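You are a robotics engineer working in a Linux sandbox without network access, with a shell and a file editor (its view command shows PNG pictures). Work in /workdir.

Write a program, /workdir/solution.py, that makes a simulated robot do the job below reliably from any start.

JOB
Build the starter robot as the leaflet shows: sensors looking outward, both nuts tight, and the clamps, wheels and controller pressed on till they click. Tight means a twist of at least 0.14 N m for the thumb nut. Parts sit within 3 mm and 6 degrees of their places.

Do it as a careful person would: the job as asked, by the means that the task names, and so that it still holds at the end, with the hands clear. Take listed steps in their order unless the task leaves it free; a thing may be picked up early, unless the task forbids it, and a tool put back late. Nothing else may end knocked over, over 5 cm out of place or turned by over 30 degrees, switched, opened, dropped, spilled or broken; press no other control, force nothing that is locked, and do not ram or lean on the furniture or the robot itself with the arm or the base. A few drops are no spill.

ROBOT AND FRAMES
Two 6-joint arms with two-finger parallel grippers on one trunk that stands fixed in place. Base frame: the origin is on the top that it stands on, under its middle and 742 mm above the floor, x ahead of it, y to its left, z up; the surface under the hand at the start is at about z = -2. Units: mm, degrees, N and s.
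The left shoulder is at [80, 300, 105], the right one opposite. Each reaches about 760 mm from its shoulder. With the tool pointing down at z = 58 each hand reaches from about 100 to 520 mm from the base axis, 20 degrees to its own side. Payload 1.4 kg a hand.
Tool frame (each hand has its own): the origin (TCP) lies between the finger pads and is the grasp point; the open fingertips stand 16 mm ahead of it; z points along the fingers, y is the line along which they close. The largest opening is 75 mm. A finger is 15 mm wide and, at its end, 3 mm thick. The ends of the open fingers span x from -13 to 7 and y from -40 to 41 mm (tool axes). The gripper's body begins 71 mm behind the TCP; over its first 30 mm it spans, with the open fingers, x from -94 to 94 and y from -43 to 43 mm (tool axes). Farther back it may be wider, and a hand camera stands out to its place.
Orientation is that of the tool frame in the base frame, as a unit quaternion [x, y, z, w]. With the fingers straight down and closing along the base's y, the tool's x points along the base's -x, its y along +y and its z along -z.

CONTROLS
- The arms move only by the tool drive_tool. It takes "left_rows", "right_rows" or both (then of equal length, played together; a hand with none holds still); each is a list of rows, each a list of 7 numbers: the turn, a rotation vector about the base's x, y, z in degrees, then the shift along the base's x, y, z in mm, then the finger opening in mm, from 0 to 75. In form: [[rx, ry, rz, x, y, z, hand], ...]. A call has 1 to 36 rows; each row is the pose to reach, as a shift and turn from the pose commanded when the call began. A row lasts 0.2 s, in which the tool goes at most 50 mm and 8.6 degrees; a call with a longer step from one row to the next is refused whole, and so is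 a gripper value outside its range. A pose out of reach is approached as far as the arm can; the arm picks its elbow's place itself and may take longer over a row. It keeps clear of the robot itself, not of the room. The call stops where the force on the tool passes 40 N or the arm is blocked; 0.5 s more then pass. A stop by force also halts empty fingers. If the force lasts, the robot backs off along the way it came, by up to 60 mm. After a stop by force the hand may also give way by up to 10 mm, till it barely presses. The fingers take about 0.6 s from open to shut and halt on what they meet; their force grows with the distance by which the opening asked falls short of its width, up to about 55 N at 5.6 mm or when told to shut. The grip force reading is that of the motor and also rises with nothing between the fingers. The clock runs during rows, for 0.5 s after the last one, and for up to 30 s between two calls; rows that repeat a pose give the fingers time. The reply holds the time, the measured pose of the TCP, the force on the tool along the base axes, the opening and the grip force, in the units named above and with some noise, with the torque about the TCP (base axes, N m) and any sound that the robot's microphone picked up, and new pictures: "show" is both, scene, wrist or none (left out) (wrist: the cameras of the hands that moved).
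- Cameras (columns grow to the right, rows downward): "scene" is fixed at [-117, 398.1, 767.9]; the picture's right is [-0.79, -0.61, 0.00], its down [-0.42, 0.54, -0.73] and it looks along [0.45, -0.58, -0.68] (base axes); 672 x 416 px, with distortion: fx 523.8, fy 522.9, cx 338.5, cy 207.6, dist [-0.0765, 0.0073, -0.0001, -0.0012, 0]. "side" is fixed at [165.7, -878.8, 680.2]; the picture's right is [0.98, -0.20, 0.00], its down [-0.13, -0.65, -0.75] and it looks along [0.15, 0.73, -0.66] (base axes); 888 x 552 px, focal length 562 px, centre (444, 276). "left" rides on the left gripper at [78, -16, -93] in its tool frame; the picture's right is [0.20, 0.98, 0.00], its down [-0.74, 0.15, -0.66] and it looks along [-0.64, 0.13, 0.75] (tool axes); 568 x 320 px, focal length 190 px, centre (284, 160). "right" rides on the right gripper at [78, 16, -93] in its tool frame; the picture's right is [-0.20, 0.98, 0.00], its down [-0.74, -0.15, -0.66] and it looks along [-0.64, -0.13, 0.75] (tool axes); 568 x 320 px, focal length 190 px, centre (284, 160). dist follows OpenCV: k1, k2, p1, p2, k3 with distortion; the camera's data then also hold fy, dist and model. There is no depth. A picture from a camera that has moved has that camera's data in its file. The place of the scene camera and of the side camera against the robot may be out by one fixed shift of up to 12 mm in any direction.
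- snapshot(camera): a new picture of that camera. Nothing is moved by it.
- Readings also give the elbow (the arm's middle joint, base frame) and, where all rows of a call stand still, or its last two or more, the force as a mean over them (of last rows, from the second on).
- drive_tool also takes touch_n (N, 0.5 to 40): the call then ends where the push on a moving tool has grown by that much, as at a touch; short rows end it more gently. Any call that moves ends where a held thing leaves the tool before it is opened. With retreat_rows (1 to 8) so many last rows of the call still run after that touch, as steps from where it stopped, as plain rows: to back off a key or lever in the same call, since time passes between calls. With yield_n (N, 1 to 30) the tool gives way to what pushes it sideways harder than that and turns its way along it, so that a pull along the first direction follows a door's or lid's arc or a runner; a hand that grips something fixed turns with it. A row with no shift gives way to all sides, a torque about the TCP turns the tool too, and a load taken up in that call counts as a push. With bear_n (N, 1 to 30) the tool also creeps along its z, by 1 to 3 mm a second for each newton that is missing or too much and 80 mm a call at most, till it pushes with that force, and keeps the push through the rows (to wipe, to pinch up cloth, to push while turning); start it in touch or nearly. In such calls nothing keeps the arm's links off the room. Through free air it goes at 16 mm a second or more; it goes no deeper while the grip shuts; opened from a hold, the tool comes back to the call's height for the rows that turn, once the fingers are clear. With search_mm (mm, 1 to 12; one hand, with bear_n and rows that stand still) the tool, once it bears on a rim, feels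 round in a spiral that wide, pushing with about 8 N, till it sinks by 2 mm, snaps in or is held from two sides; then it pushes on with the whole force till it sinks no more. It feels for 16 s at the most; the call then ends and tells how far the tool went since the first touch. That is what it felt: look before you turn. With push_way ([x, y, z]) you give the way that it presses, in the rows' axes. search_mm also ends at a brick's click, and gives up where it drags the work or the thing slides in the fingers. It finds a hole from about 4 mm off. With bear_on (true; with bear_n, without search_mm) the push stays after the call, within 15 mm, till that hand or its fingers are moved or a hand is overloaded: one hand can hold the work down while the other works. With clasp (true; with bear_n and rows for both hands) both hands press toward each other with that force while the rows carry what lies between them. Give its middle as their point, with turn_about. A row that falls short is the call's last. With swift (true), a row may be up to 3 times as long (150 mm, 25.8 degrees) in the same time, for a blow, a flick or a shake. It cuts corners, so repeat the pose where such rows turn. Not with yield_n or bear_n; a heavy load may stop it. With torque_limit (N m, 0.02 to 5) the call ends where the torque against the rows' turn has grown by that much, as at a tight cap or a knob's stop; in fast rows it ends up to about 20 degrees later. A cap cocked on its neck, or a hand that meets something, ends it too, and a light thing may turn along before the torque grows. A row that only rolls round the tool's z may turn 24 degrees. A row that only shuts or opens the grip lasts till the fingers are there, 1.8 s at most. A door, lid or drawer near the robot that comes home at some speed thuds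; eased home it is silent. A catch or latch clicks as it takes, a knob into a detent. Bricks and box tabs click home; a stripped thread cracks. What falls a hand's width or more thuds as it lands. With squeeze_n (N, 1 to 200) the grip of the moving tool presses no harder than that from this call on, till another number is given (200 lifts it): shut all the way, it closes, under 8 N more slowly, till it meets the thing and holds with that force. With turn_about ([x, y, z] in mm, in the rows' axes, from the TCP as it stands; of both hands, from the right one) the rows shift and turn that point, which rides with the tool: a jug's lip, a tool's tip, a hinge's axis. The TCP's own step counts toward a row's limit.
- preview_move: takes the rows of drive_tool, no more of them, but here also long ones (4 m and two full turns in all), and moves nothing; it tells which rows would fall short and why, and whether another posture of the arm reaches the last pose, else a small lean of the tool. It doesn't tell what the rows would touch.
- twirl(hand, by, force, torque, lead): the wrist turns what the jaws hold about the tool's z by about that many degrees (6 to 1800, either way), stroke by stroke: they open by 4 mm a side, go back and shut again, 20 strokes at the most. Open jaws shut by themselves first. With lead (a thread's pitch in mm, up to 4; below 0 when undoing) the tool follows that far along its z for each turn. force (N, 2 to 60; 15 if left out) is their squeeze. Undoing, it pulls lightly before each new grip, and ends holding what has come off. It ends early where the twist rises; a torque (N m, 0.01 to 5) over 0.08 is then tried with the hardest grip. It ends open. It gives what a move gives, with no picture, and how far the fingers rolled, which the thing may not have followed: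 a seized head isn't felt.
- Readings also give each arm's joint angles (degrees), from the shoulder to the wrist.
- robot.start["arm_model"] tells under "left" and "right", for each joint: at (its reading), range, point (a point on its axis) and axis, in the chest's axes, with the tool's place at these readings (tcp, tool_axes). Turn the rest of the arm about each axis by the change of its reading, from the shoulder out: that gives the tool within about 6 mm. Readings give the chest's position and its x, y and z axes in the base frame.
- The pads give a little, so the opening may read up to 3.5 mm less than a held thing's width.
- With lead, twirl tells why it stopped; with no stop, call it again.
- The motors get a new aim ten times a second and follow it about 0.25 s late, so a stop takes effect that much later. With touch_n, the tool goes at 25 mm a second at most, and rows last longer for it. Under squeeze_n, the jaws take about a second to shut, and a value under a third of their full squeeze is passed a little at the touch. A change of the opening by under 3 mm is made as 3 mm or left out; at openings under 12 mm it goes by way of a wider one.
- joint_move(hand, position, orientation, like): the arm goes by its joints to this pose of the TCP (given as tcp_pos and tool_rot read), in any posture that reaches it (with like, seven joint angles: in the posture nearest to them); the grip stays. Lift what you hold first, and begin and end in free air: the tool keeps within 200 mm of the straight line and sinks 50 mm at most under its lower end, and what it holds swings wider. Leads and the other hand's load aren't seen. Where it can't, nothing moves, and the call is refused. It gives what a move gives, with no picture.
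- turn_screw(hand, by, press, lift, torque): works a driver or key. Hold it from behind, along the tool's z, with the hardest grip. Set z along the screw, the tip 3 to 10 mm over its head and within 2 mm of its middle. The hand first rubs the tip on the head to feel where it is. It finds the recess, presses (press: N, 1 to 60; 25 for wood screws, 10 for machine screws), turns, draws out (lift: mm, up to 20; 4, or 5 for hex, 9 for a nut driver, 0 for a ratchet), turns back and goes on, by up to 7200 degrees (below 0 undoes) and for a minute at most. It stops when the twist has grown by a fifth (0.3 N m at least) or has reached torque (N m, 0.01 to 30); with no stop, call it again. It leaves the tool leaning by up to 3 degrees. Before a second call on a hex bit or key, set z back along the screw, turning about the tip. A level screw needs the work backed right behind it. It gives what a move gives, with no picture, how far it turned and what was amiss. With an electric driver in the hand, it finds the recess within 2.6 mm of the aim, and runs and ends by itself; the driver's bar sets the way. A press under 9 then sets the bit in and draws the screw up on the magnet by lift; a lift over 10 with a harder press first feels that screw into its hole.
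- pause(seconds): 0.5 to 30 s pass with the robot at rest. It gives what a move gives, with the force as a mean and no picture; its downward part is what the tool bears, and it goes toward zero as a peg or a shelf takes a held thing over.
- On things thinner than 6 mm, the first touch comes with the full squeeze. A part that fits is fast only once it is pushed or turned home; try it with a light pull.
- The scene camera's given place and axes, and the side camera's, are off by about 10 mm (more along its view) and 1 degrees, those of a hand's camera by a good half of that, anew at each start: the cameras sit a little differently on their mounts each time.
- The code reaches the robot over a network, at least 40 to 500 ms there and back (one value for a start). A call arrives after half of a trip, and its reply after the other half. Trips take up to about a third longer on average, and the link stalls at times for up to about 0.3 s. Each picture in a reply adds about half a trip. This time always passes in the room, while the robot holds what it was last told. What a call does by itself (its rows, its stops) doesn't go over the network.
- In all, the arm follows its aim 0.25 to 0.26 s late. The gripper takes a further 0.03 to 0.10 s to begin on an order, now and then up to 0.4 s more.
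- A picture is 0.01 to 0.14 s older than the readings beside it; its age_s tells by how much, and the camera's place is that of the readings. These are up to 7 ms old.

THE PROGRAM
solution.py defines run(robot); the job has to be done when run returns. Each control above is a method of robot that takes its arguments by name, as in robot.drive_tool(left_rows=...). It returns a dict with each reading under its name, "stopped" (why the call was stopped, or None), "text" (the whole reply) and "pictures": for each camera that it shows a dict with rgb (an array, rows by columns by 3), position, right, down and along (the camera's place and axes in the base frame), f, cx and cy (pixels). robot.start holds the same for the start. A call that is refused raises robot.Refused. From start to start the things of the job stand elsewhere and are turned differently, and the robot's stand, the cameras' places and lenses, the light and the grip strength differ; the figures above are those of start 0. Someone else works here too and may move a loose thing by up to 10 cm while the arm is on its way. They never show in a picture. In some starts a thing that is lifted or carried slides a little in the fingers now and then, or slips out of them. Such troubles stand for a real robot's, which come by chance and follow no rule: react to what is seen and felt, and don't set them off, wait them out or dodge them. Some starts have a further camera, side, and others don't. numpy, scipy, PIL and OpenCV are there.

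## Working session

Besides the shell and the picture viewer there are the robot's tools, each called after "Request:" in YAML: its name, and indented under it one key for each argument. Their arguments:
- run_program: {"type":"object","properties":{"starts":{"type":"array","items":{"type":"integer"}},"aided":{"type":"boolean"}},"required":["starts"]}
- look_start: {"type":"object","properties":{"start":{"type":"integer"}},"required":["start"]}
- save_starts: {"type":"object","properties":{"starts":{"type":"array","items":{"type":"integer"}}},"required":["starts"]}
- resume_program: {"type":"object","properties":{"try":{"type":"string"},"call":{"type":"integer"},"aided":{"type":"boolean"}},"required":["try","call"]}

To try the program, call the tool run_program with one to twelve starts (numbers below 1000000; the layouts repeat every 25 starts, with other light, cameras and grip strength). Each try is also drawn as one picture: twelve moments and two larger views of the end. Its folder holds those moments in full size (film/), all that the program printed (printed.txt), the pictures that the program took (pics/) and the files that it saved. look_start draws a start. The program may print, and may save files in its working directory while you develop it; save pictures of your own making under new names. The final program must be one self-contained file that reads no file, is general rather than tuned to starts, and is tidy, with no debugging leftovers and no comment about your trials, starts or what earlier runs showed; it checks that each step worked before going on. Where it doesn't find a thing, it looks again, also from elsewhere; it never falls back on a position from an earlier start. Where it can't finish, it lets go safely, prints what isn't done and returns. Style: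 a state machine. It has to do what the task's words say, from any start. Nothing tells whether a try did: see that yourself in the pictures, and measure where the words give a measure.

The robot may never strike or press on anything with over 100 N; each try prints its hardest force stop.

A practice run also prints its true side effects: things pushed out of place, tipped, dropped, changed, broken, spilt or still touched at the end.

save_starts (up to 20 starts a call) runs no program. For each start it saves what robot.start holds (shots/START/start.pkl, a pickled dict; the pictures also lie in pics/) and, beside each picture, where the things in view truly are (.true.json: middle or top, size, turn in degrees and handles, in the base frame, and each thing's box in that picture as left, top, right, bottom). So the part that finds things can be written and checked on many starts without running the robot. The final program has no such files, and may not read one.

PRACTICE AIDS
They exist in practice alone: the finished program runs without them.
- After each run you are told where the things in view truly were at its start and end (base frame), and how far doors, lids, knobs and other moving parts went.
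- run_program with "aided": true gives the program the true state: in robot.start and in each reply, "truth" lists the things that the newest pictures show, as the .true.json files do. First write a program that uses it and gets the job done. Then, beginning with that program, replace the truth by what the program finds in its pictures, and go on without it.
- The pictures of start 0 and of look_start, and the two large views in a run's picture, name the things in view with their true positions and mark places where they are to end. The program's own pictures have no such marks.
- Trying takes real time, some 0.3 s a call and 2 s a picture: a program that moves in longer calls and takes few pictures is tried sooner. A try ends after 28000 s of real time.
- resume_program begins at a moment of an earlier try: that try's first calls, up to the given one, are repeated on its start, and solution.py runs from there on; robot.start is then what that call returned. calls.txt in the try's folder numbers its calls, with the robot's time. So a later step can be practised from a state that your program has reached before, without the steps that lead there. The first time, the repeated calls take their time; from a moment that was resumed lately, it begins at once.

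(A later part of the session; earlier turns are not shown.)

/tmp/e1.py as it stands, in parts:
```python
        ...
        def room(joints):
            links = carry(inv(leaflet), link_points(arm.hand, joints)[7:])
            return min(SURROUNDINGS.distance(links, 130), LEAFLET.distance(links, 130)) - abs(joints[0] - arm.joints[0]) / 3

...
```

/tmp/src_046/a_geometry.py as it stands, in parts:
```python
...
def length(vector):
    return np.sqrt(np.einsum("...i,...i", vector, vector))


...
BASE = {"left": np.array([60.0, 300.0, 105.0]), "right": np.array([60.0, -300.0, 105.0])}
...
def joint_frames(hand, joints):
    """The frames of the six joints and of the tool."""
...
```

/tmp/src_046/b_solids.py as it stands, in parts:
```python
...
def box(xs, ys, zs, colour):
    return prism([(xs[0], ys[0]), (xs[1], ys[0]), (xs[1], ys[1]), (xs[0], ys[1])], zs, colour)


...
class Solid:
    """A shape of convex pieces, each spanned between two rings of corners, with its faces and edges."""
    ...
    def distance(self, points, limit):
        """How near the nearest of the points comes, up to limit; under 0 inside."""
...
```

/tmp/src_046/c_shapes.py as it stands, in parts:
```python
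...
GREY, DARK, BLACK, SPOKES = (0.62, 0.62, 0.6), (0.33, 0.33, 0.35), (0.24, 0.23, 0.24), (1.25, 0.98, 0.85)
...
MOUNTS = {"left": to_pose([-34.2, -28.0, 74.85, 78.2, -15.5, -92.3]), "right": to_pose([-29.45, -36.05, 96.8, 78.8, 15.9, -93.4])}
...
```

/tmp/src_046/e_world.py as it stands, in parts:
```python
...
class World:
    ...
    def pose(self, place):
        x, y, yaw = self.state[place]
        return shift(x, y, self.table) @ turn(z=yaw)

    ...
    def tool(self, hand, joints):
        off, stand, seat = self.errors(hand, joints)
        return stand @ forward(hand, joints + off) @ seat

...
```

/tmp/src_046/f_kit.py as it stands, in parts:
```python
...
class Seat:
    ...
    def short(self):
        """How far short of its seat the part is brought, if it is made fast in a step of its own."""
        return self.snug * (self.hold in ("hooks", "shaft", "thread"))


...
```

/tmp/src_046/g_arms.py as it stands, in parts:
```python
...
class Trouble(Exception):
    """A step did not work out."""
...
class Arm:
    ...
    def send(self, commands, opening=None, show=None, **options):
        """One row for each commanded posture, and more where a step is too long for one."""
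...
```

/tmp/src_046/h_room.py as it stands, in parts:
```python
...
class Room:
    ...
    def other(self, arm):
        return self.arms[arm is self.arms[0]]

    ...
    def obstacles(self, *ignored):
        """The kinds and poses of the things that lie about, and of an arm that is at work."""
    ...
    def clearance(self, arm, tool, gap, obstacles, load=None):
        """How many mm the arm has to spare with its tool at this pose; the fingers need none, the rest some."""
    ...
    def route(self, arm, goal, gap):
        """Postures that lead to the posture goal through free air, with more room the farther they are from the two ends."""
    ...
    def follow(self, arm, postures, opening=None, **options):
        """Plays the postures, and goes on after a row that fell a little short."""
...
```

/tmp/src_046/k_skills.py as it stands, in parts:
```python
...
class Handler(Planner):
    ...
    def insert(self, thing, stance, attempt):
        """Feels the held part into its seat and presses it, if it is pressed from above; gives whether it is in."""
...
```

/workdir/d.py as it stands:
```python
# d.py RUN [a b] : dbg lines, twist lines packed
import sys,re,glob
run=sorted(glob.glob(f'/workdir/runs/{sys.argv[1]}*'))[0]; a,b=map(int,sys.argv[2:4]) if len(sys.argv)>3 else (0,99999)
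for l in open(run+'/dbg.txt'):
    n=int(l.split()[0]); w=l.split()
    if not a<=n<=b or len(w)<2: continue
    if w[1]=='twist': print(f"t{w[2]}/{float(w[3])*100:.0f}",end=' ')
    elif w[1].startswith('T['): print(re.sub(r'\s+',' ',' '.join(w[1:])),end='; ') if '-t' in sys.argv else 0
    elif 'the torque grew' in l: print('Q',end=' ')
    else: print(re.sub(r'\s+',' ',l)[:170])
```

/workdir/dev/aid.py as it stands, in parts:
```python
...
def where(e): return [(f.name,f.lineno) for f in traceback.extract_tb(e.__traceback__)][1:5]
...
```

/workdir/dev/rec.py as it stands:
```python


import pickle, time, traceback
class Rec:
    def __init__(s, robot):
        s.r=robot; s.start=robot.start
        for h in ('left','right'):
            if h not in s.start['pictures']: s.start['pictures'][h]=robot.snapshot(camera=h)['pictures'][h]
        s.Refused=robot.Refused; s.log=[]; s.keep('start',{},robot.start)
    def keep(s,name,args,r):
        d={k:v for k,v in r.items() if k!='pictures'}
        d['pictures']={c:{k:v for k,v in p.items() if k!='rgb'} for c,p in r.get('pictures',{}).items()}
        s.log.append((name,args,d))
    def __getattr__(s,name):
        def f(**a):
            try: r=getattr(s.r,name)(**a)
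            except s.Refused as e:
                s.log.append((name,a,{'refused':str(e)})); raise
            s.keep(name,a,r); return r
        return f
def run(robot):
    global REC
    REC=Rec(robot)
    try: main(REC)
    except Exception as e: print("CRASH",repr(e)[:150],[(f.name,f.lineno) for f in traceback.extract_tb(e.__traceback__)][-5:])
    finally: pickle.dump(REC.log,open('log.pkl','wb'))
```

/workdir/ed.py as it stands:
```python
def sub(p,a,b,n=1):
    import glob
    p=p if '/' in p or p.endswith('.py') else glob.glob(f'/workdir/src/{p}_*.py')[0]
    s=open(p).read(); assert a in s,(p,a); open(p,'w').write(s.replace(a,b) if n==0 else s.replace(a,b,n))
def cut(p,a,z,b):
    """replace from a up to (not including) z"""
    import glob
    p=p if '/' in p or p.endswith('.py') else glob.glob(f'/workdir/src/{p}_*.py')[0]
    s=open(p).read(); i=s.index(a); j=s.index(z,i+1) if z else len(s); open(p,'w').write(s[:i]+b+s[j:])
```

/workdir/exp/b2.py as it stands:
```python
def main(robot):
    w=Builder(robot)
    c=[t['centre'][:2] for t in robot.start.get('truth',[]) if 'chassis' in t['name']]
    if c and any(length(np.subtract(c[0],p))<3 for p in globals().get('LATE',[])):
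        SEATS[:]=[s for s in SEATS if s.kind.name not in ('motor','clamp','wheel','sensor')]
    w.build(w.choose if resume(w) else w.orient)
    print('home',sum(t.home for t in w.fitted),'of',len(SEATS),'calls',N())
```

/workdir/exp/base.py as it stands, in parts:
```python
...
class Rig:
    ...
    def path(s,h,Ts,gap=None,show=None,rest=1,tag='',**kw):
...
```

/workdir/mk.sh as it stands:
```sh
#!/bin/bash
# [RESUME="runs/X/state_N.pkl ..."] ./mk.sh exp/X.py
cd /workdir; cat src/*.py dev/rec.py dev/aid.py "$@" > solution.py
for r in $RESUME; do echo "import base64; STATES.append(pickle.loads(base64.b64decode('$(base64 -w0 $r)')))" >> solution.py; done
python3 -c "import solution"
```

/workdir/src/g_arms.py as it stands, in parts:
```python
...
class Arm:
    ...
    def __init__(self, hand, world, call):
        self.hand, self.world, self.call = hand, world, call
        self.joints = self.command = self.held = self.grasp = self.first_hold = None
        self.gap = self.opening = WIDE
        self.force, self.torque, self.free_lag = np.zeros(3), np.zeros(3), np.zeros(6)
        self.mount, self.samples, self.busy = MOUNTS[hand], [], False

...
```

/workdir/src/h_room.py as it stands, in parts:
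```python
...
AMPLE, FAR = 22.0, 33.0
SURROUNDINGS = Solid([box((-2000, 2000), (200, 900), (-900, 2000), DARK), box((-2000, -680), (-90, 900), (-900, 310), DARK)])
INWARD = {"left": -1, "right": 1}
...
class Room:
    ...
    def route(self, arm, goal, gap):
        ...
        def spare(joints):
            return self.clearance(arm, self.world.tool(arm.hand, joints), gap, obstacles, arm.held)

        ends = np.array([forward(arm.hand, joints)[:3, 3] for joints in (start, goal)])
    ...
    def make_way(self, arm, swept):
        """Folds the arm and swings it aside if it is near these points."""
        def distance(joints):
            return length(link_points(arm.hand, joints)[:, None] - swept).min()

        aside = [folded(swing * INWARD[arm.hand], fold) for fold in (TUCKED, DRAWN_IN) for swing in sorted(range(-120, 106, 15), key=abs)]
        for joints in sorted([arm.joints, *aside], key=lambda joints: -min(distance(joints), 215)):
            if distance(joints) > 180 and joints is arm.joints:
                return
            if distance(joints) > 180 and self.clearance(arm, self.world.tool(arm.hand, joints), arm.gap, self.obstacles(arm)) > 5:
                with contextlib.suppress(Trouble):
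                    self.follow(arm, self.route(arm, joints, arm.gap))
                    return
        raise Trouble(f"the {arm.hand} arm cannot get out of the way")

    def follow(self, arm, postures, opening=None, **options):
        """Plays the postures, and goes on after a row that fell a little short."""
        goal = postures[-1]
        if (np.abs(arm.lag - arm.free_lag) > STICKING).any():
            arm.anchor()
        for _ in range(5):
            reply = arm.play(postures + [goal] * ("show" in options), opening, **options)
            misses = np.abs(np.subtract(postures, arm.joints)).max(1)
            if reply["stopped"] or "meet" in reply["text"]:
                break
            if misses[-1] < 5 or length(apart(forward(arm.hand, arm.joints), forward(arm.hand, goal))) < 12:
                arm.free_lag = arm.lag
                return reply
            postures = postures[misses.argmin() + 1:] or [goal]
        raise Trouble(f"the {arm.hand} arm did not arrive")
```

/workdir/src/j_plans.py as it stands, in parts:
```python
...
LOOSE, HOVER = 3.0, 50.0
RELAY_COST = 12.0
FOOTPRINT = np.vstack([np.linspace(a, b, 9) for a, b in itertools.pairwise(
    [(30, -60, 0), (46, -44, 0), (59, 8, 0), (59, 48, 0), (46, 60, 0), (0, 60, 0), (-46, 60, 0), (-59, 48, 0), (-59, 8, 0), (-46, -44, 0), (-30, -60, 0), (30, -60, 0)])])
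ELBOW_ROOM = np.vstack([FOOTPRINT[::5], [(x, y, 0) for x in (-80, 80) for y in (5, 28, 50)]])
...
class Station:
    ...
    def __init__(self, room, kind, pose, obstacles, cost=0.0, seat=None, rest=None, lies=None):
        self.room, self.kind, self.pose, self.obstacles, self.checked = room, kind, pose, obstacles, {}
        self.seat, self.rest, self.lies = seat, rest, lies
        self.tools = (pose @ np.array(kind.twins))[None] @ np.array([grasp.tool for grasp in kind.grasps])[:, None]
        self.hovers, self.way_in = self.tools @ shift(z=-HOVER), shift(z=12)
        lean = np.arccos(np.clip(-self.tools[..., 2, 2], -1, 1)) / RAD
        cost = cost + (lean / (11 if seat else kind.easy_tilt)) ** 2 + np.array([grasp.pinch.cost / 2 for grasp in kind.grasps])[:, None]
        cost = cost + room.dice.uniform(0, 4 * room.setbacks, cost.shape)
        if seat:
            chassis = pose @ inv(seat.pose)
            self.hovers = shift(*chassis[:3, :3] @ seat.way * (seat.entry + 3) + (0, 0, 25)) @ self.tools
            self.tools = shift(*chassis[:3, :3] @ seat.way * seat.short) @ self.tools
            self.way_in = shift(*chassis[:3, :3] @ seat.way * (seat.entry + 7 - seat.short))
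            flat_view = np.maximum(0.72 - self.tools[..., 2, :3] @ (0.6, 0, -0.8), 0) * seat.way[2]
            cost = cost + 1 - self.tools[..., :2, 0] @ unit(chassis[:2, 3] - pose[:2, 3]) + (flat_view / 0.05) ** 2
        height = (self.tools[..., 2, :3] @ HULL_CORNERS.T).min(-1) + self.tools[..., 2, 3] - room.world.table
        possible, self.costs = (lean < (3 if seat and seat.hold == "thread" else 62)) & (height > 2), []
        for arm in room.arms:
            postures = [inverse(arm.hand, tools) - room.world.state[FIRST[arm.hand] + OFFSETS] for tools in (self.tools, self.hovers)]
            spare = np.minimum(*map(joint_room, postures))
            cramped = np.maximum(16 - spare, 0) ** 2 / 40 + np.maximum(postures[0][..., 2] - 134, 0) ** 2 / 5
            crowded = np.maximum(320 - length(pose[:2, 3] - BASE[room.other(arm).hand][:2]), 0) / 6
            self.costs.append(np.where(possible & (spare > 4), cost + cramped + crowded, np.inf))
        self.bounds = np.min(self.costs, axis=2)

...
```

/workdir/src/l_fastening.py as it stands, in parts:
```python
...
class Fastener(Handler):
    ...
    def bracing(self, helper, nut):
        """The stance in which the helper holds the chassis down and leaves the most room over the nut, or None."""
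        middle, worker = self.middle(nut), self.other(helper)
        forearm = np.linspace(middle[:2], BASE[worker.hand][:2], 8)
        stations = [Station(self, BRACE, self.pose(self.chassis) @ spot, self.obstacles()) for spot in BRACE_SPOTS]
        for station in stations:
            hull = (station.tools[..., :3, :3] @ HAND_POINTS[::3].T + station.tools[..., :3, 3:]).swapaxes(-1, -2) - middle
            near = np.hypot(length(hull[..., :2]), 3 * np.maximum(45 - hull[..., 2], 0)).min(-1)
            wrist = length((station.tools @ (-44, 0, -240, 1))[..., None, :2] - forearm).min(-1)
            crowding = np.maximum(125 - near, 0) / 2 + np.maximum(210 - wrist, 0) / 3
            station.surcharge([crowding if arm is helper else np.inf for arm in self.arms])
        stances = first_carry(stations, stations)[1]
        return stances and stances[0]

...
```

```bash
cd /workdir; cat > /tmp/e9.py <<'EOF'
import sys; sys.path.insert(0,'/workdir')
from ed import *
sub('h','SURROUNDINGS = Solid([box((-2000, 2000), (200, 900), (-900, 2000), DARK), box(','SURROUNDINGS = Solid([box((-2000, 2000), (200, 900), (-900, 2000), DARK), box((330, 2000), (130, 900), (-900, 2000), DARK),\n                      box(')
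cut('h','        for joints in sorted([arm.joints, *aside]','        raise Trouble(f"the {arm.hand} arm cannot','''        for joints in sorted([arm.joints, *aside], key=lambda joints: -min(distance(joints) + 8 * (joints is arm.joints), 215)):
            if distance(joints) < 115:
                break
            if joints is arm.joints:
                return
            if self.clearance(arm, self.world.tool(arm.hand, joints), arm.gap, self.obstacles(arm)) > 5:
                with contextlib.suppress(Trouble):
                    self.follow(arm, self.route(arm, joints, arm.gap))
                    return
''')
sub('j','''            crowded = np.maximum(320 - length(pose[:2, 3] - BASE[room.other(arm).hand][:2]), 0) / 6
            self.costs.append(np.where(possible & (spare > 4), cost''','''            near, wrist = (length(point[..., :2] - BASE[room.other(arm).hand][:2]) for point in (pose[:, 3], self.hovers @ WRIST))
            crowded = np.maximum(320 - near, 0) / 6 + np.maximum(220 - wrist, 0) / 2
            self.costs.append(np.where(possible & (spare > 4) & (wrist > 130), cost''')
sub('j','RELAY_COST = 12.0\n','RELAY_COST = 12.0\nWRIST = (-44, 0, -240, 1)\n')
sub('l','station.tools @ (-44, 0, -240, 1)','station.tools @ WRIST')
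sub('h','''            if reply["stopped"] or "meet" in reply["text"]:
                break
''','''            if reply["stopped"] or "meet" in reply["text"]:
                arm.bumps.append(joint_frames(arm.hand, postures[min(misses.argmin() + 1, len(misses) - 1)])[4][:3, 3])
                if reply["stopped"]:
                    arm.send([start, *postures][max(misses.argmin() - 1, 0):][:1])
                break
''')
sub('h','''        """Plays the postures, and goes on after a row that fell a little short."""
        goal = postures[-1]''','''        """Plays the postures, and goes on after a row that fell a little short; backs off what blocks the arm, and notes where."""
        start, goal = arm.joints, postures[-1]''')
sub('h','''            return self.clearance(arm, self.world.tool(arm.hand, joints), gap, obstacles, arm.held)
''','''            bumps = [length(joint_frames(arm.hand, joints)[4][:3, 3] - bump) / 2 - 15 for bump in arm.bumps]
            return min([self.clearance(arm, self.world.tool(arm.hand, joints), gap, obstacles, arm.held), *bumps])
''')
sub('g','self.mount, self.samples, self.busy = MOUNTS[hand], [], False','self.mount, self.samples, self.bumps, self.busy = MOUNTS[hand], [], [], False')
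EOF
python3 /tmp/e9.py; ./mk.sh exp/b2.py; grep -n "WRIST" src/*.py | head -3; python3 d.py 046_start32 560 780 | grep -vE "release|picked" | cut -c1-110 | awk 'NR<28 || /fitted|plan/'
```

```text
src/j_plans.py:5:WRIST = (-44, 0, -240, 1)
src/j_plans.py:47:            near, wrist = (length(point[..., :2] - BASE[room.other(arm).hand][:2]) for point in (pose[:, 3], self.hovers @ WRIST))
src/l_fastening.py:55:            wrist = length((station.tools @ WRIST)[..., None, :2] - forearm).min(-1)
560 above [-0.1 0.1 -0.1 0.4 -0.3 39.7] T[405, 53, 16]-180/0 [ 0 -2 39]/0 
561 in [-0.2 0.4 -0.1 -0.7 -0.3 38.4] [0.8 0. 0.7] T[405, 53, 16]-180/0 [-2 -2 38]/0 
562 in [-0. 0.1 -0.1 0. 0.5 36.2] [-1. 0.5 -0.3] T[405, 53, 16]-180/0 [-1 -1 36]/0 
563 in [-0.1 0.2 -0.1 -0.3 0.4 36.6] [0.2 0.5 0.4] T[405, 53, 16]-180/0 [-1 -1 36]/0 
564 wiggled [ 0. 0. -0.1 1. -0.7 34.9] [-0.4 -0.3 0.3] T[405, 53, 16]-180/0 [-1 -1 34]/0 
565 in [-0. 0.1 -0.3 0. 0.4 35.2] [-0.3 0.8 -0.4] T[405, 53, 16]-180/0 [-1 -1 35]/0 
567 wiggled [-0. 0.1 -0.3 0.7 2.5 30.8] [0.6 1.1 1.1] T[405, 53, 16]180/0 [ 0 0 30]/0 
568 in [ 0.1 0.1 -0.3 0.1 0.1 30.1] [1.1 0.3 0.2] T[406, 53, 16]-180/0 [-1 -1 29]/0 
575 above [ 0. 0. -0.2 -0.4 0.8 38.5] T[406, 53, 16]-179/0 [-1 0 38]/0 
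576 in [-0.1 0.1 0.2 0.3 0.8 36. ] [-0.4 0.5 1.1] T[406, 53, 16]-179/0 [ 0 1 35]/0 
577 in [-0.1 0.1 0.2 0.4 0.7 33.3] [ 0.5 0.7 -0.1] T[406, 53, 16]-179/0 [ 0 1 32]/0 
578 in [-0. -0. 0.1 0.7 1. 30.2] [-1.4 -0.4 0.3] T[406, 53, 16]-179/0 [ 0 1 29]/0 
579 in [-0.1 0.2 0.2 0.3 0.6 28. ] [ 0. 0.8 -0.9] T[406, 53, 16]-179/0 [ 0 0 27]/0 
580 in [-0.1 0.2 0.3 0.3 0.5 27. ] [-1. -0.7 0.7] T[406, 53, 16]-179/0 [ 0 0 26]/0 
581 in [-0.1 0.2 0.3 0.2 0.7 27. ] [-1.6 0.2 0.2] T[406, 53, 16]-179/0 [ 0 0 26]/0 
584 wiggled [-0.1 0.1 0.3 -0.3 -2.6 26.9] [-1.7 -1.6 -0.2] T[407, 53, 16]-178/0 [ 0 -1 26]/0 
585 in [-0.2 0.2 -0.8 1.1 0.5 22.7] [2.3 1. 0.2] T[407, 53, 16]-178/0 [ 1 0 22]/0 
586 in [-0.3 0.4 -0. 0.3 0.1 23.8] [-1.8 -0.7 -1. ] T[407, 53, 16]-178/0 [ 0 -1 23]/1 
588 wiggled [-0.5 0.5 0.3 -0.8 2.3 24.6] [ 3.6 2.1 -0.4] T[408, 52, 16]-178/0 [ 0 0 23]/1 
589 in [-0.3 0.4 0.3 0.3 0.2 26.4] [-0.4 -0.1 -0.8] T[409, 51, 16]-178/0 [ 1 -1 25]/1 
592 above [-0.1 0.2 -0. 0.1 -0. 43.3] T[408, 51, 16]-178/0 [-1 0 42]/0 
593 in [ 0.1 -0.3 -0.1 0.8 0.3 31. ] [0.6 0. 0.8] T[408, 51, 16]-178/0 [ 0 0 30]/0 
594 in [ 0.2 -0.5 -0.4 0.2 -0. 24.8] [-0.5 -0.5 0.1] T[409, 51, 16]-178/0 [ 1 -1 23]/1 
595 in [ 0.3 -0.6 -0.6 0.7 0.2 17.8] [ 1. 0.6 -0.4] T[409, 51, 16]-178/0 [ 1 -1 16]/1 
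596 in [ 0.1 -0.4 -0.3 0.6 -0. 10.3] [-0.6 0. -0.2] T[409, 51, 16]-178/0 [ 1 -1 9]/0 
597 in [ 0.3 -0.4 -0.1 0.4 0.1 3. ] [-0.3 0.7 -0.5] T[409, 51, 16]-178/0 [1 0 1]/1 
598 in [ 0.1 -0.3 -0.3 0.2 -0.3 0.8] [-0.1 -1.2 2.4] T[409, 51, 16]-178/0 [ 1 -1 -1]/0 
604 fitted spacer True 1.1 0.6 T[409, 51, 16]-178/0 [ 1 -1 -1]/0 
604 plan spacer 7 right [ 343.7 -139.1] [381.1 43.9] [-11, -11] 
629 fitted spacer False 16.3 0.27 T[408, 52, 16]-179/0 [ 0 0 -1]/0 
640 fitted spacer False 16.3 0.18 T[406, 52, 16]-179/0 [ 0 1 -1]/0 
657 plan spacer 10 right [379.1 -77.1] [378.8 43.7] [-11, -11] 
675 fitted spacer False 23.4 0.52 T[405, 52, 16]-179/0 [ 0 0 -1]/0 
690 fitted spacer False 23.4 0.5 T[405, 51, 16]-178/0 [ 0 -1 -1]/0 
702 plan spacer 17 left [372.4 46.1] [376.3 41.7] [-11] 
716 fitted spacer False 24.2 0.47 T[404, 51, 16]-178/0 [ 0 -1 -1]/0 
726 fitted spacer False 24.9 0.49 T[404, 51, 16]-178/0 [ 0 -1 -1]/0 
744 plan spacer 12 left [134.3 25.1] [375.5 42.8] [0, 0] 
764 fitted spacer False 23.7 0.56 T[403, 51, 16]-178/0 [ 0 -1 -1]/0 
777 fitted spacer False 25.9 0.5 T[402, 51, 16]-178/0 [-1 0 -1]/0 
```

```bash
cd /workdir && ls && wc -l src/*.py && cat mk.sh && ls runs | tail -15
```

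```text
ba.py
cl.py
d.py
dev
dp.py
ed.py
exp
f6.py
fing.py
ins.py
late.py
leaf.pkl
leaf50.pkl
lg.py
mk.sh
montage.py
mv.py
off.py
pics
runs
rw.py
shots
shp.py
solution.py
src
st.py
start0
t_a.py
t_arm.py
t_asm.py
t_ba.py
t_ba2.py
t_c1.py
t_cf.py
t_chas.py
t_cl.py
t_ctl.py
t_dbg.py
t_det.py
t_det2.py
t_det3.py
t_ekf.py
t_ekf2.py
t_ekf3.py
t_far.py
t_fing.py
t_flip.py
t_geo.py
t_k.py
t_l2.py
t_l3.py
t_leaf.py
t_ll.py
t_map.py
t_meet.py
t_mount.py
t_nut.py
t_p.py
t_plan.py
t_q.py
t_rest.py
t_slide.py
t_sv.py
t_sv2.py
t_tmp.py
t_tmp2.py
t_tmp3.py
t_v.py
t_v2.py
t_wall.py
tf.py
tl.py
tr.py
tru.py
tt.py
v.py
vf.py
vz.py
   161 src/a_geometry.py
   125 src/b_solids.py
    74 src/c_shapes.py
   186 src/d_picture.py
    83 src/e_world.py
   168 src/f_kit.py
   151 src/g_arms.py
   210 src/h_room.py
   136 src/i_eyes.py
    44 src/ia_leaflet.py
   133 src/ia_spotting.py
   237 src/ib_survey.py
   288 src/j_plans.py
   329 src/k_skills.py
   133 src/l_fastening.py
   178 src/m_builder.py
  2636 total
#!/bin/bash
# [RESUME="runs/X/state_N.pkl ..."] ./mk.sh exp/X.py
cd /workdir; cat src/*.py dev/rec.py dev/aid.py "$@" > solution.py
for r in $RESUME; do echo "import base64; STATES.append(pickle.loads(base64.b64decode('$(base64 -w0 $r)')))" >> solution.py; done
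python3 -c "import solution"
045_start23
045_start3
045_start5
046_start14
046_start25
046_start27
046_start29
046_start31
046_start32
046_start33
046_start38
046_start44
046_start45
046_start47
046_start49
```

```bash
cd /workdir && cat src/k_skills.py
```

```text
# ------------------------------------------------------------------ taking, setting down and fitting parts

HARDEST, GENTLE, HOME, CREEP = 32.0, 4.0, 1.7, 1.0


def scatter(count):
    """The points of a spiral that fills the plane evenly, from its middle out."""
    return np.sqrt(count) * np.cos(2.4 * count + np.array([0, np.pi / 2, 0]))


class Handler(Planner):
    aside = trim = np.zeros(3)

    def watch(self, arm, reply, thing, first=False):
        """Takes in a picture that has to show the thing, and what the arm holds."""
        supports = self.look(arm, reply, thing)
        if first and thing is not self.chassis and supports[thing]:
            if (half := self.half_turn(arm, Picture(reply["pictures"][arm.hand]), thing)) is not None:
                self.turn_about(thing, half)
                raise Trouble(f"the {thing.kind.name} faces the other way")
        for wanted in (arm.held, thing):
            if wanted and supports[wanted] < SEEN * (0.5 if wanted is arm.held else 1):
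                raise Lost(wanted)
        return supports

    def straddle(self, thing, stance, pose):
        """Brings the open fingers round the pinch of a stance at a pose in the frame of a thing."""
        arm, pinch = stance.arm, stance.grasp.pinch

        def tool(back):
            return self.over_floor(self.pose(thing) @ pose @ stance.twin @ stance.grasp.tool, pinch) @ shift(z=-back)

        self.watch(arm, self.travel(arm, arm.posture(tool(HOVER)), stance.gap, show="wrist"), thing, first=True)
        self.watch(arm, arm.move(tool(30), 12, show="wrist"), thing)
        arm.settle(tool(22), 2.5)
        self.watch(arm, arm.move(tool(11), 5, show="wrist"), thing)
        if not arm.settle(tool(CREEP)) < 6:
            raise Trouble(f"something keeps the fingers from the {thing.kind.name}")

    def pick(self, thing, stance):
        arm, pinch = stance.arm, stance.grasp.pinch
        self.straddle(thing, stance, SAME)
        self.look(arm, arm.grip(pinch.width + 5, show="wrist"), thing)
        arm.grip(0, squeeze_n=30)
        if arm.gap > pinch.width + 3:
            arm.grip(stance.gap)
            arm.settle(shift(z=3.5) @ arm.tool)
            arm.grip(0)
        pads = shift(z=-PAD) @ inv(arm.tool) @ self.pose(thing) @ stance.twin @ stance.grasp.tool @ shift(z=PAD)
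        if not -4 < arm.gap - pinch.width < 2:
            arm.grip(stance.gap)
            raise Lost(thing)
        self.odd *= 1 - around(self.middle(thing), 25)
        if thing.kind.name + " stand" in KINDS and thing.offset is SAME:
            self.things.append(Thing(KINDS[thing.kind.name + " stand"], thing.place, SAME))
        pads = to_pose(to_step(pads) * (0, 1, 0, 1, 0, 1))
        arm.held, arm.grasp, thing.place = thing, stance.grasp, None
        arm.first_hold = thing.offset = shift(z=PAD) @ pads @ shift(z=-PAD) @ inv(stance.grasp.tool)
        arm.move(shift(z=12) @ arm.tool @ shift(z=-3), 5)
        self.watch(arm, arm.move(shift(z=10) @ arm.tool @ shift(z=-25), show="wrist"), thing)
        log(" picked", round(arm.gap - pinch.width, 1), to_step(thing.offset @ stance.grasp.tool))

    def release(self, arm, width):
        """Opens the fingers as far as leaves them the most room on both their sides."""
        arm.held, obstacles = None, self.obstacles(arm.held)
        gap = max(np.ceil(width + np.arange(1.2, 10)),
                  key=lambda gap: min(self.clearance(arm, arm.tool, gap, obstacles), (gap - width) / 2) - abs(gap - width - 5) / 50)
        arm.grip(gap)
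        log(" release", gap - width, round(arm.gap - gap, 1))
        if arm.gap < gap - 1:
            self.work_loose(arm, width)

    def work_loose(self, arm, width):
        """Frees fingers that have opened against something: tries smaller openings till the chassis stays behind as they rise."""
        start, play = arm.tool, arm.gap - width
        for share in (0.7, 0.95, 0.4):
            arm.grip(0)
            before = self.touch_look(arm, arm.grip(width + 0.2 + share * play, show="wrist"))[self.chassis]
            if self.touch_look(arm, arm.move(start @ shift(z=-13), 4, show="wrist"))[self.chassis] >= 0.75 * before:
                return
            arm.move(start, 4)

    def height(self, thing):
        """How far over the table a thing's lowest point is."""
        return carry(self.pose(thing), thing.kind.solid.corners)[:, 2].min() - self.world.table

    def set_down(self, thing, stance):
        """Puts the held part on the table at a station."""
        arm, station = stance.arm, stance.station

        def tool(height):
            return shift(z=height) @ station.pose @ stance.twin @ inv(thing.offset)

        self.watch(arm, self.travel(arm, arm.joints_for(tool(40)), show="wrist"), thing)
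        self.watch(arm, arm.move(tool(9), 10, show="wrist"), thing)
        arm.move(tool(4), 3)
        lag = arm.lag
        arm.move(shift(z=-self.height(thing) - 4) @ arm.tool, 2.5)
        arm.ease((lag + arm.lag) / 2)
        log(" set", round(self.height(thing), 1))
        if self.height(thing) > 4 + 2 * self.setbacks:
            self.odd += (self.shown + 1) * around(self.middle(thing), 15)
            raise Trouble(f"something lies where the {thing.kind.name} was to be put")
        lies = shift(*self.middle(thing)[:2] - carry(station.lies, thing.kind.solid.middle)[:2]) @ station.lies
        arm.grip(0, squeeze_n=GENTLE)
        self.release(arm, stance.grasp.pinch.width)
        thing.place, thing.offset = self.world.new_place(), station.rest
        self.world.put(thing.place, lies @ inv(station.rest), (3, 3, 4))
        arm.ease(lag)
        self.look_after(arm, self.withdraw(arm), thing)

    def look_after(self, arm, reply, thing):
        """Sees how a part lies that was let go on the table, if need be from other sides too."""
        self.upset.add(thing.kind)
        support = self.look(arm, reply, thing)[thing]
        if support < WELL_SEEN:
            log(" looking after", thing.kind.name)
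            thing.belief, thing.lead = 0.3, 0
            self.unseen += 3 * around(self.middle(thing), 40)
            self.world.loosen(thing.place, (8, 8, 20))
            self.survey([thing.kind], 4, lambda: thing.sure)
            if support > SEEN and all(length(self.middle(other) - self.middle(thing)) > 45 for other in self.all_of(thing.kind)):
                thing.belief = 0.5
                self.things.append(thing)

    def slide(self, handle, here, there):
        """Slides the chassis over the table by a part of it."""
        arm, start, pinch = here.arm, self.pose(self.chassis), here.grasp.pinch
        offset = inv(start) @ here.station.pose
        self.straddle(self.chassis, here, offset)
        arm.grip(0, squeeze_n=20)
        start, goal, lag = self.pose(self.chassis), there.station.pose @ inv(offset), arm.lag
        hold, count = inv(start) @ arm.tool, int(np.abs(apart(start, goal)).max() / 4) + 2
        postures = [arm.joints_for(between(start, goal, share) @ hold) for share in np.linspace(0, 1, count)]
        arm.send([joints + lag + arm.strain(joints, self.world.tool(arm.hand, joints)[:3, 3], (0, 0, -2)) for joints in postures])
        self.world.put(self.chassis.place, arm.tool @ inv(hold), (3, 3, 4))
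        self.release(arm, max(arm.gap + 1, pinch.width))
        arm.ease(lag)
        self.watch(arm, self.withdraw(arm), self.chassis)

    def drag(self, thing, stance, step):
        """Draws a part over the table, pinched by the very fingertips or under the shut ones."""
        arm, pinched = stance.arm, stance.gap > 0
        self.straddle(thing, stance, inv(self.pose(thing)) @ stance.station.pose)
        lag, start = arm.lag, arm.tool
        if pinched:
            arm.grip(0, squeeze_n=20)
        else:
            arm.move(shift(z=-7) @ start, 2.5)
            arm.ease(lag + arm.strain(arm.joints, self.middle(thing), (0, 0, -3.5)))
        if arm.gap > 2 or not pinched:
            arm.play(arm.line(shift(*step) @ arm.tool, 4))
        self.world.put(thing.place, shift(*apart(start, arm.tool)[3:5]) @ self.world.pose(thing.place), (4, 4, 12))
        log(" dragged", arm.gap, step, apart(start, arm.tool)[3:])
        if pinched:
            arm.move(shift(z=start[2, 3] - arm.tool[2, 3] - 3) @ arm.tool, 2.5)
            arm.grip(0, squeeze_n=GENTLE)
            arm.grip(stance.gap)
        arm.ease(lag)
        self.look_after(arm, arm.move(shift(z=25) @ arm.tool @ shift(z=-20), 8, show="wrist"), thing)

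    def aim(self, seat, height, snuggle=-1.0):
        """The shift of a part that is so far short of its seat, and so far toward a wall that guides it in."""
        return np.dot((height, snuggle), (seat.way, seat.wall)) + np.cross(seat.way, self.aside) + self.trim

    def seat_tool(self, thing, stance, *shortfall):
        """The tool's pose with the held part short of its seat."""
        seat = stance.station.seat
        return self.pose(self.chassis) @ shift(*self.aim(seat, *shortfall)) @ seat.pose @ stance.twin @ inv(thing.offset)

    def seat_error(self, thing, stance):
        """The turn and shift of the held part from its seat, in the chassis' axes."""
        middle = shift(*thing.kind.solid.middle)
        return apart(stance.station.seat.pose @ stance.twin @ middle, inv(self.pose(self.chassis)) @ self.pose(thing) @ middle)

    def seat_height(self, thing, stance):
        return self.seat_error(thing, stance)[3:] @ stance.station.seat.way

    def feel_table(self, thing, stance):
        """Stands a held wheel on the table before its shaft, where it is at the shaft's height."""
        arm, seat = stance.arm, stance.station.seat
        for height in (12, 3):
            self.watch(arm, arm.move(shift(z=height) @ self.seat_tool(thing, stance, seat.entry + 7), 6, show="wrist"), self.chassis)
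        lag = arm.lag
        arm.move(shift(z=-self.seat_error(thing, stance)[5] - 5) @ arm.tool, 2.5)
        self.watch(arm, arm.ease(lag, show="wrist"), self.chassis)
        self.trim = np.array([0, 0, self.seat_error(thing, stance)[5] + 0.5])
        log(" table", self.trim, arm.force, truth(self, thing, stance))

    def line_up(self, thing, stance):
        """Brings the held part to just short of where it meets its seat."""
        arm, seat = stance.arm, stance.station.seat
        if seat.hold == "shaft":
            self.feel_table(thing, stance)
        for height in (9, 4.5, 1.8, 4, 1.8, 4, 1.8)[bool(self.aside.any() or self.trim.any()):]:
            self.watch(arm, arm.move(self.seat_tool(thing, stance, seat.entry + height), 6, show="wrist"), self.chassis)
            miss = self.seat_error(thing, stance)[3:] - self.aim(seat, seat.entry)
            if height < 2 and length(np.cross(miss, seat.way)) < 0.8:
                break
        if length(miss) > 7:
            raise Awkward(f"something is in the way of the {thing.kind.name}")
        log(" above", self.seat_error(thing, stance), truth(self, thing, stance))

    def touch_look(self, arm, reply, *fitted):
        """Takes in a picture after a touch that may have shifted the chassis."""
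        self.world.loosen(self.chassis.place, 1.5)
        return self.look(arm, reply, self.chassis, *fitted, slips=SLIPS[:2])

    def sink(self, thing, stance, lag):
        """Lets the held part into its seat as far as it goes under a light push; gives how far it has yet to go."""
        arm, seat, before = stance.arm, stance.station.seat, np.inf
        while seat.snug - 1 < (height := self.seat_height(thing, stance)) < before - 1:
            snuggle = -1 if height > seat.entry - 1.3 else 2.5 * (height > seat.snug + 0.5)
            before, postures = height, arm.line(self.seat_tool(thing, stance, min(height, seat.entry + 1) - 5, snuggle), 2)
            self.touch_look(arm, arm.send(np.add(postures + postures[-1:], lag), show="wrist"))
            log("  in", self.seat_error(thing, stance), arm.force, truth(self, thing, stance))
        return height

    def felt_miss(self, thing, stance):
        """The shift from its seat of a held part that rests on a rim, whose height tells how far it is from the camera."""
        arm, seat, axes = stance.arm, stance.station.seat, self.pose(self.chassis)[:3, :3]
        ray = unit(self.middle(thing) - arm.camera[:3, 3]) @ axes
        ray *= ray @ seat.way / ((ray @ seat.way) ** 2 + 0.1)
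        rise = np.clip(min(np.subtract((*seat.rims, seat.snug), self.seat_height(thing, stance)), key=abs), -4, 4)
        slight = np.clip(rise, -1.3, 1.3)
        if abs(rise) < 4 and seat.way[2]:
            step = shift(*(rise - slight) * axes @ ray @ arm.tool[:3, :3])
            arm.first_hold, thing.offset = step @ arm.first_hold, step @ thing.offset
        return self.seat_error(thing, stance)[3:] - self.trim + slight * ray * (abs(rise) < 4) * seat.way[2]

    def sweep(self, thing, stance, count):
        """Slides the held part, which rests on a rim, across the middle of its seat, each time a little differently."""
        arm, seat, start, axes = stance.arm, stance.station.seat, stance.arm.tool, self.pose(self.chassis)[:3, :3]
        miss, borne = self.felt_miss(thing, stance) + 0.3 * scatter(count + 0.1), arm.force[2]
        across = axes @ (np.cross(seat.way, np.cross(seat.way, miss)) + np.sign(seat.entry - 1.3 - miss @ seat.way) * np.multiply(seat.wall, 1.5))
        for _ in range(9):
            arm.play(arm.line(shift(*unit(across) * 2.2) @ arm.tool, 1.2))
            if apart(start, arm.tool)[3:] @ unit(across) > length(across) + 0.9 or arm.force[2] > borne + 4:
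                break
        log("  wiggled", self.seat_error(thing, stance), arm.force, truth(self, thing, stance))

    def press(self, arm, seat, lag, force):
        """Presses down with about this force and lets off again; gives the force to try next."""
        foot, before = carry(self.pose(self.chassis), seat.foot), arm.tool
        arm.ease(lag + arm.strain(arm.joints, foot, self.pose(self.chassis)[:3, :3] @ seat.push * force))
        felt = length(arm.force)
        reply = arm.ease(lag, show="wrist")
        dragged = (carry(arm.tool @ inv(before), foot) - foot)[:2]
        if length(dragged) > 3:
            self.world.put(self.chassis.place, shift(*dragged) @ self.pose(self.chassis), 2)
        self.touch_look(arm, reply)
        return min(force * min(1.35, HARDEST / (felt + 1)), 1.15 * HARDEST)

    def insert(self, thing, stance, attempt):
        """Feels the held part into its seat and presses it, if it is pressed from above; gives whether it is in."""
        arm, seat = stance.arm, stance.station.seat
        lag, force, presses = arm.lag, 15 if seat.snug else 6, 0
        for count in range(7):
            height = self.sink(thing, stance, lag)
            astray = count == 0 and self.seat_error(thing, stance)[3:] @ seat.wall < -1
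            if not seat.short and height < seat.snug + 2.5 and not astray:
                harder = self.press(arm, seat, lag, force)
                log("  pushed", self.seat_error(thing, stance), round(force), truth(self, thing, stance))
                height = self.seat_height(thing, stance)
                if height < seat.snug + 1.2:
                    force, presses = harder, presses + 1
                thing.home = self.clicked if seat.hold else height < HOME and presses >= seat.presses[0]
            guided = (seat.short or height > seat.snug + 2.5) and self.guided(thing, stance, count)
            if (thing.home or guided or presses == seat.presses[1] or count > 1 + presses or
                    (seat.short and height < self.deepest(thing, stance) + 1.2)):
                break
            if height > HOME:
                self.sweep(thing, stance, count + 2 * attempt)
        arm.ease(lag)
        return thing.home or guided or height < self.deepest(thing, stance) + 1.5 + attempt * (not seat.snug)

    def guided(self, thing, stance, sweeps):
        """Whether the held part is so far in, or so well lined up, that it slides on by itself once it is let go."""
        seat, miss = stance.station.seat, self.seat_error(thing, stance)[3:]
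        return miss @ seat.way < seat.rims[-1] - 6.5 or (seat.hold == "hooks" and sweeps > 0 and miss[2] < 9.5 and abs(miss[0]) < 0.8)

    def deepest(self, thing, stance):
        """How far short of its seat the held part is when it binds, or when the fingers meet what is built."""
        arm, seat, built = stance.arm, stance.station.seat, [(part.kind, self.pose(part)) for part in self.fitted]
        return next((height for height in np.arange(seat.snug, seat.snug + 4, 0.5)
                     if self.clearance(arm, self.seat_tool(thing, stance, height), arm.gap, built) > -0.5), seat.snug)

    def withdraw(self, arm):
        """Draws the opened fingers out of the work."""
        goal = arm.tool @ shift(z=-45)
        reply = arm.move(goal, 8, show="wrist")
        return arm.move(goal, 8, show="wrist") if reply["stopped"] else reply

    def fit(self, thing, stance):
        """Puts the held part into its seat and lets go."""
        arm, seat = stance.arm, stance.station.seat
        self.clicked, self.aside, self.trim = False, np.zeros(3), np.zeros(3)
        hover = shift(z=25) @ self.seat_tool(thing, stance, seat.entry + 3)
        self.watch(arm, self.travel(arm, arm.joints_for(hover), show="wrist"), self.chassis)
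        for attempt in range(6):
            self.aside = 0.6 * scatter(attempt) * (-1) ** self.setbacks
            self.line_up(thing, stance)
            if attempt == 5:
                raise Trouble(f"the {thing.kind.name} does not go in")
            if self.insert(thing, stance, attempt):
                break
        height = 0 if thing.home else self.seat_height(thing, stance)
        self.release(arm, stance.grasp.pinch.width)
        thing.place, thing.offset, thing.seat = self.chassis.place, shift(*np.multiply(seat.way, height)) @ seat.pose, seat
        thing.tries = 0
        self.fitted.append(thing)
        self.inspect(arm, thing)

    def inspect(self, arm, thing):
        """Draws the hand off a fitted part and sees whether that is in its seat, and how deep."""
        support, thing.tries = self.touch_look(arm, self.withdraw(arm), thing)[thing], thing.tries + 1
        if thing.kind is KINDS["motor"]:
            thing.home = support > 0.4 and -2 < thing.proud < 1.1 + 0.3 * thing.tries
        elif not thing.seat.hold and support > SEEN:
            thing.home = abs(thing.proud) < HOME + 0.2 + 0.3 * (thing.tries + thing.home)
        elif thing.seat.hold in ("hooks", "shaft", "click"):
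            thing.home = self.clicked or (thing.tries > 3 and support > SEEN and abs(thing.proud) < 1)
        log(" fitted", thing.kind.name, thing.home, round(thing.proud, 1), round(support, 2), truth(self, thing))
        if thing.home:
            thing.offset = thing.seat.pose
        elif support < SEEN / 2 and thing.tries > 2:
            raise Lost(thing)
```

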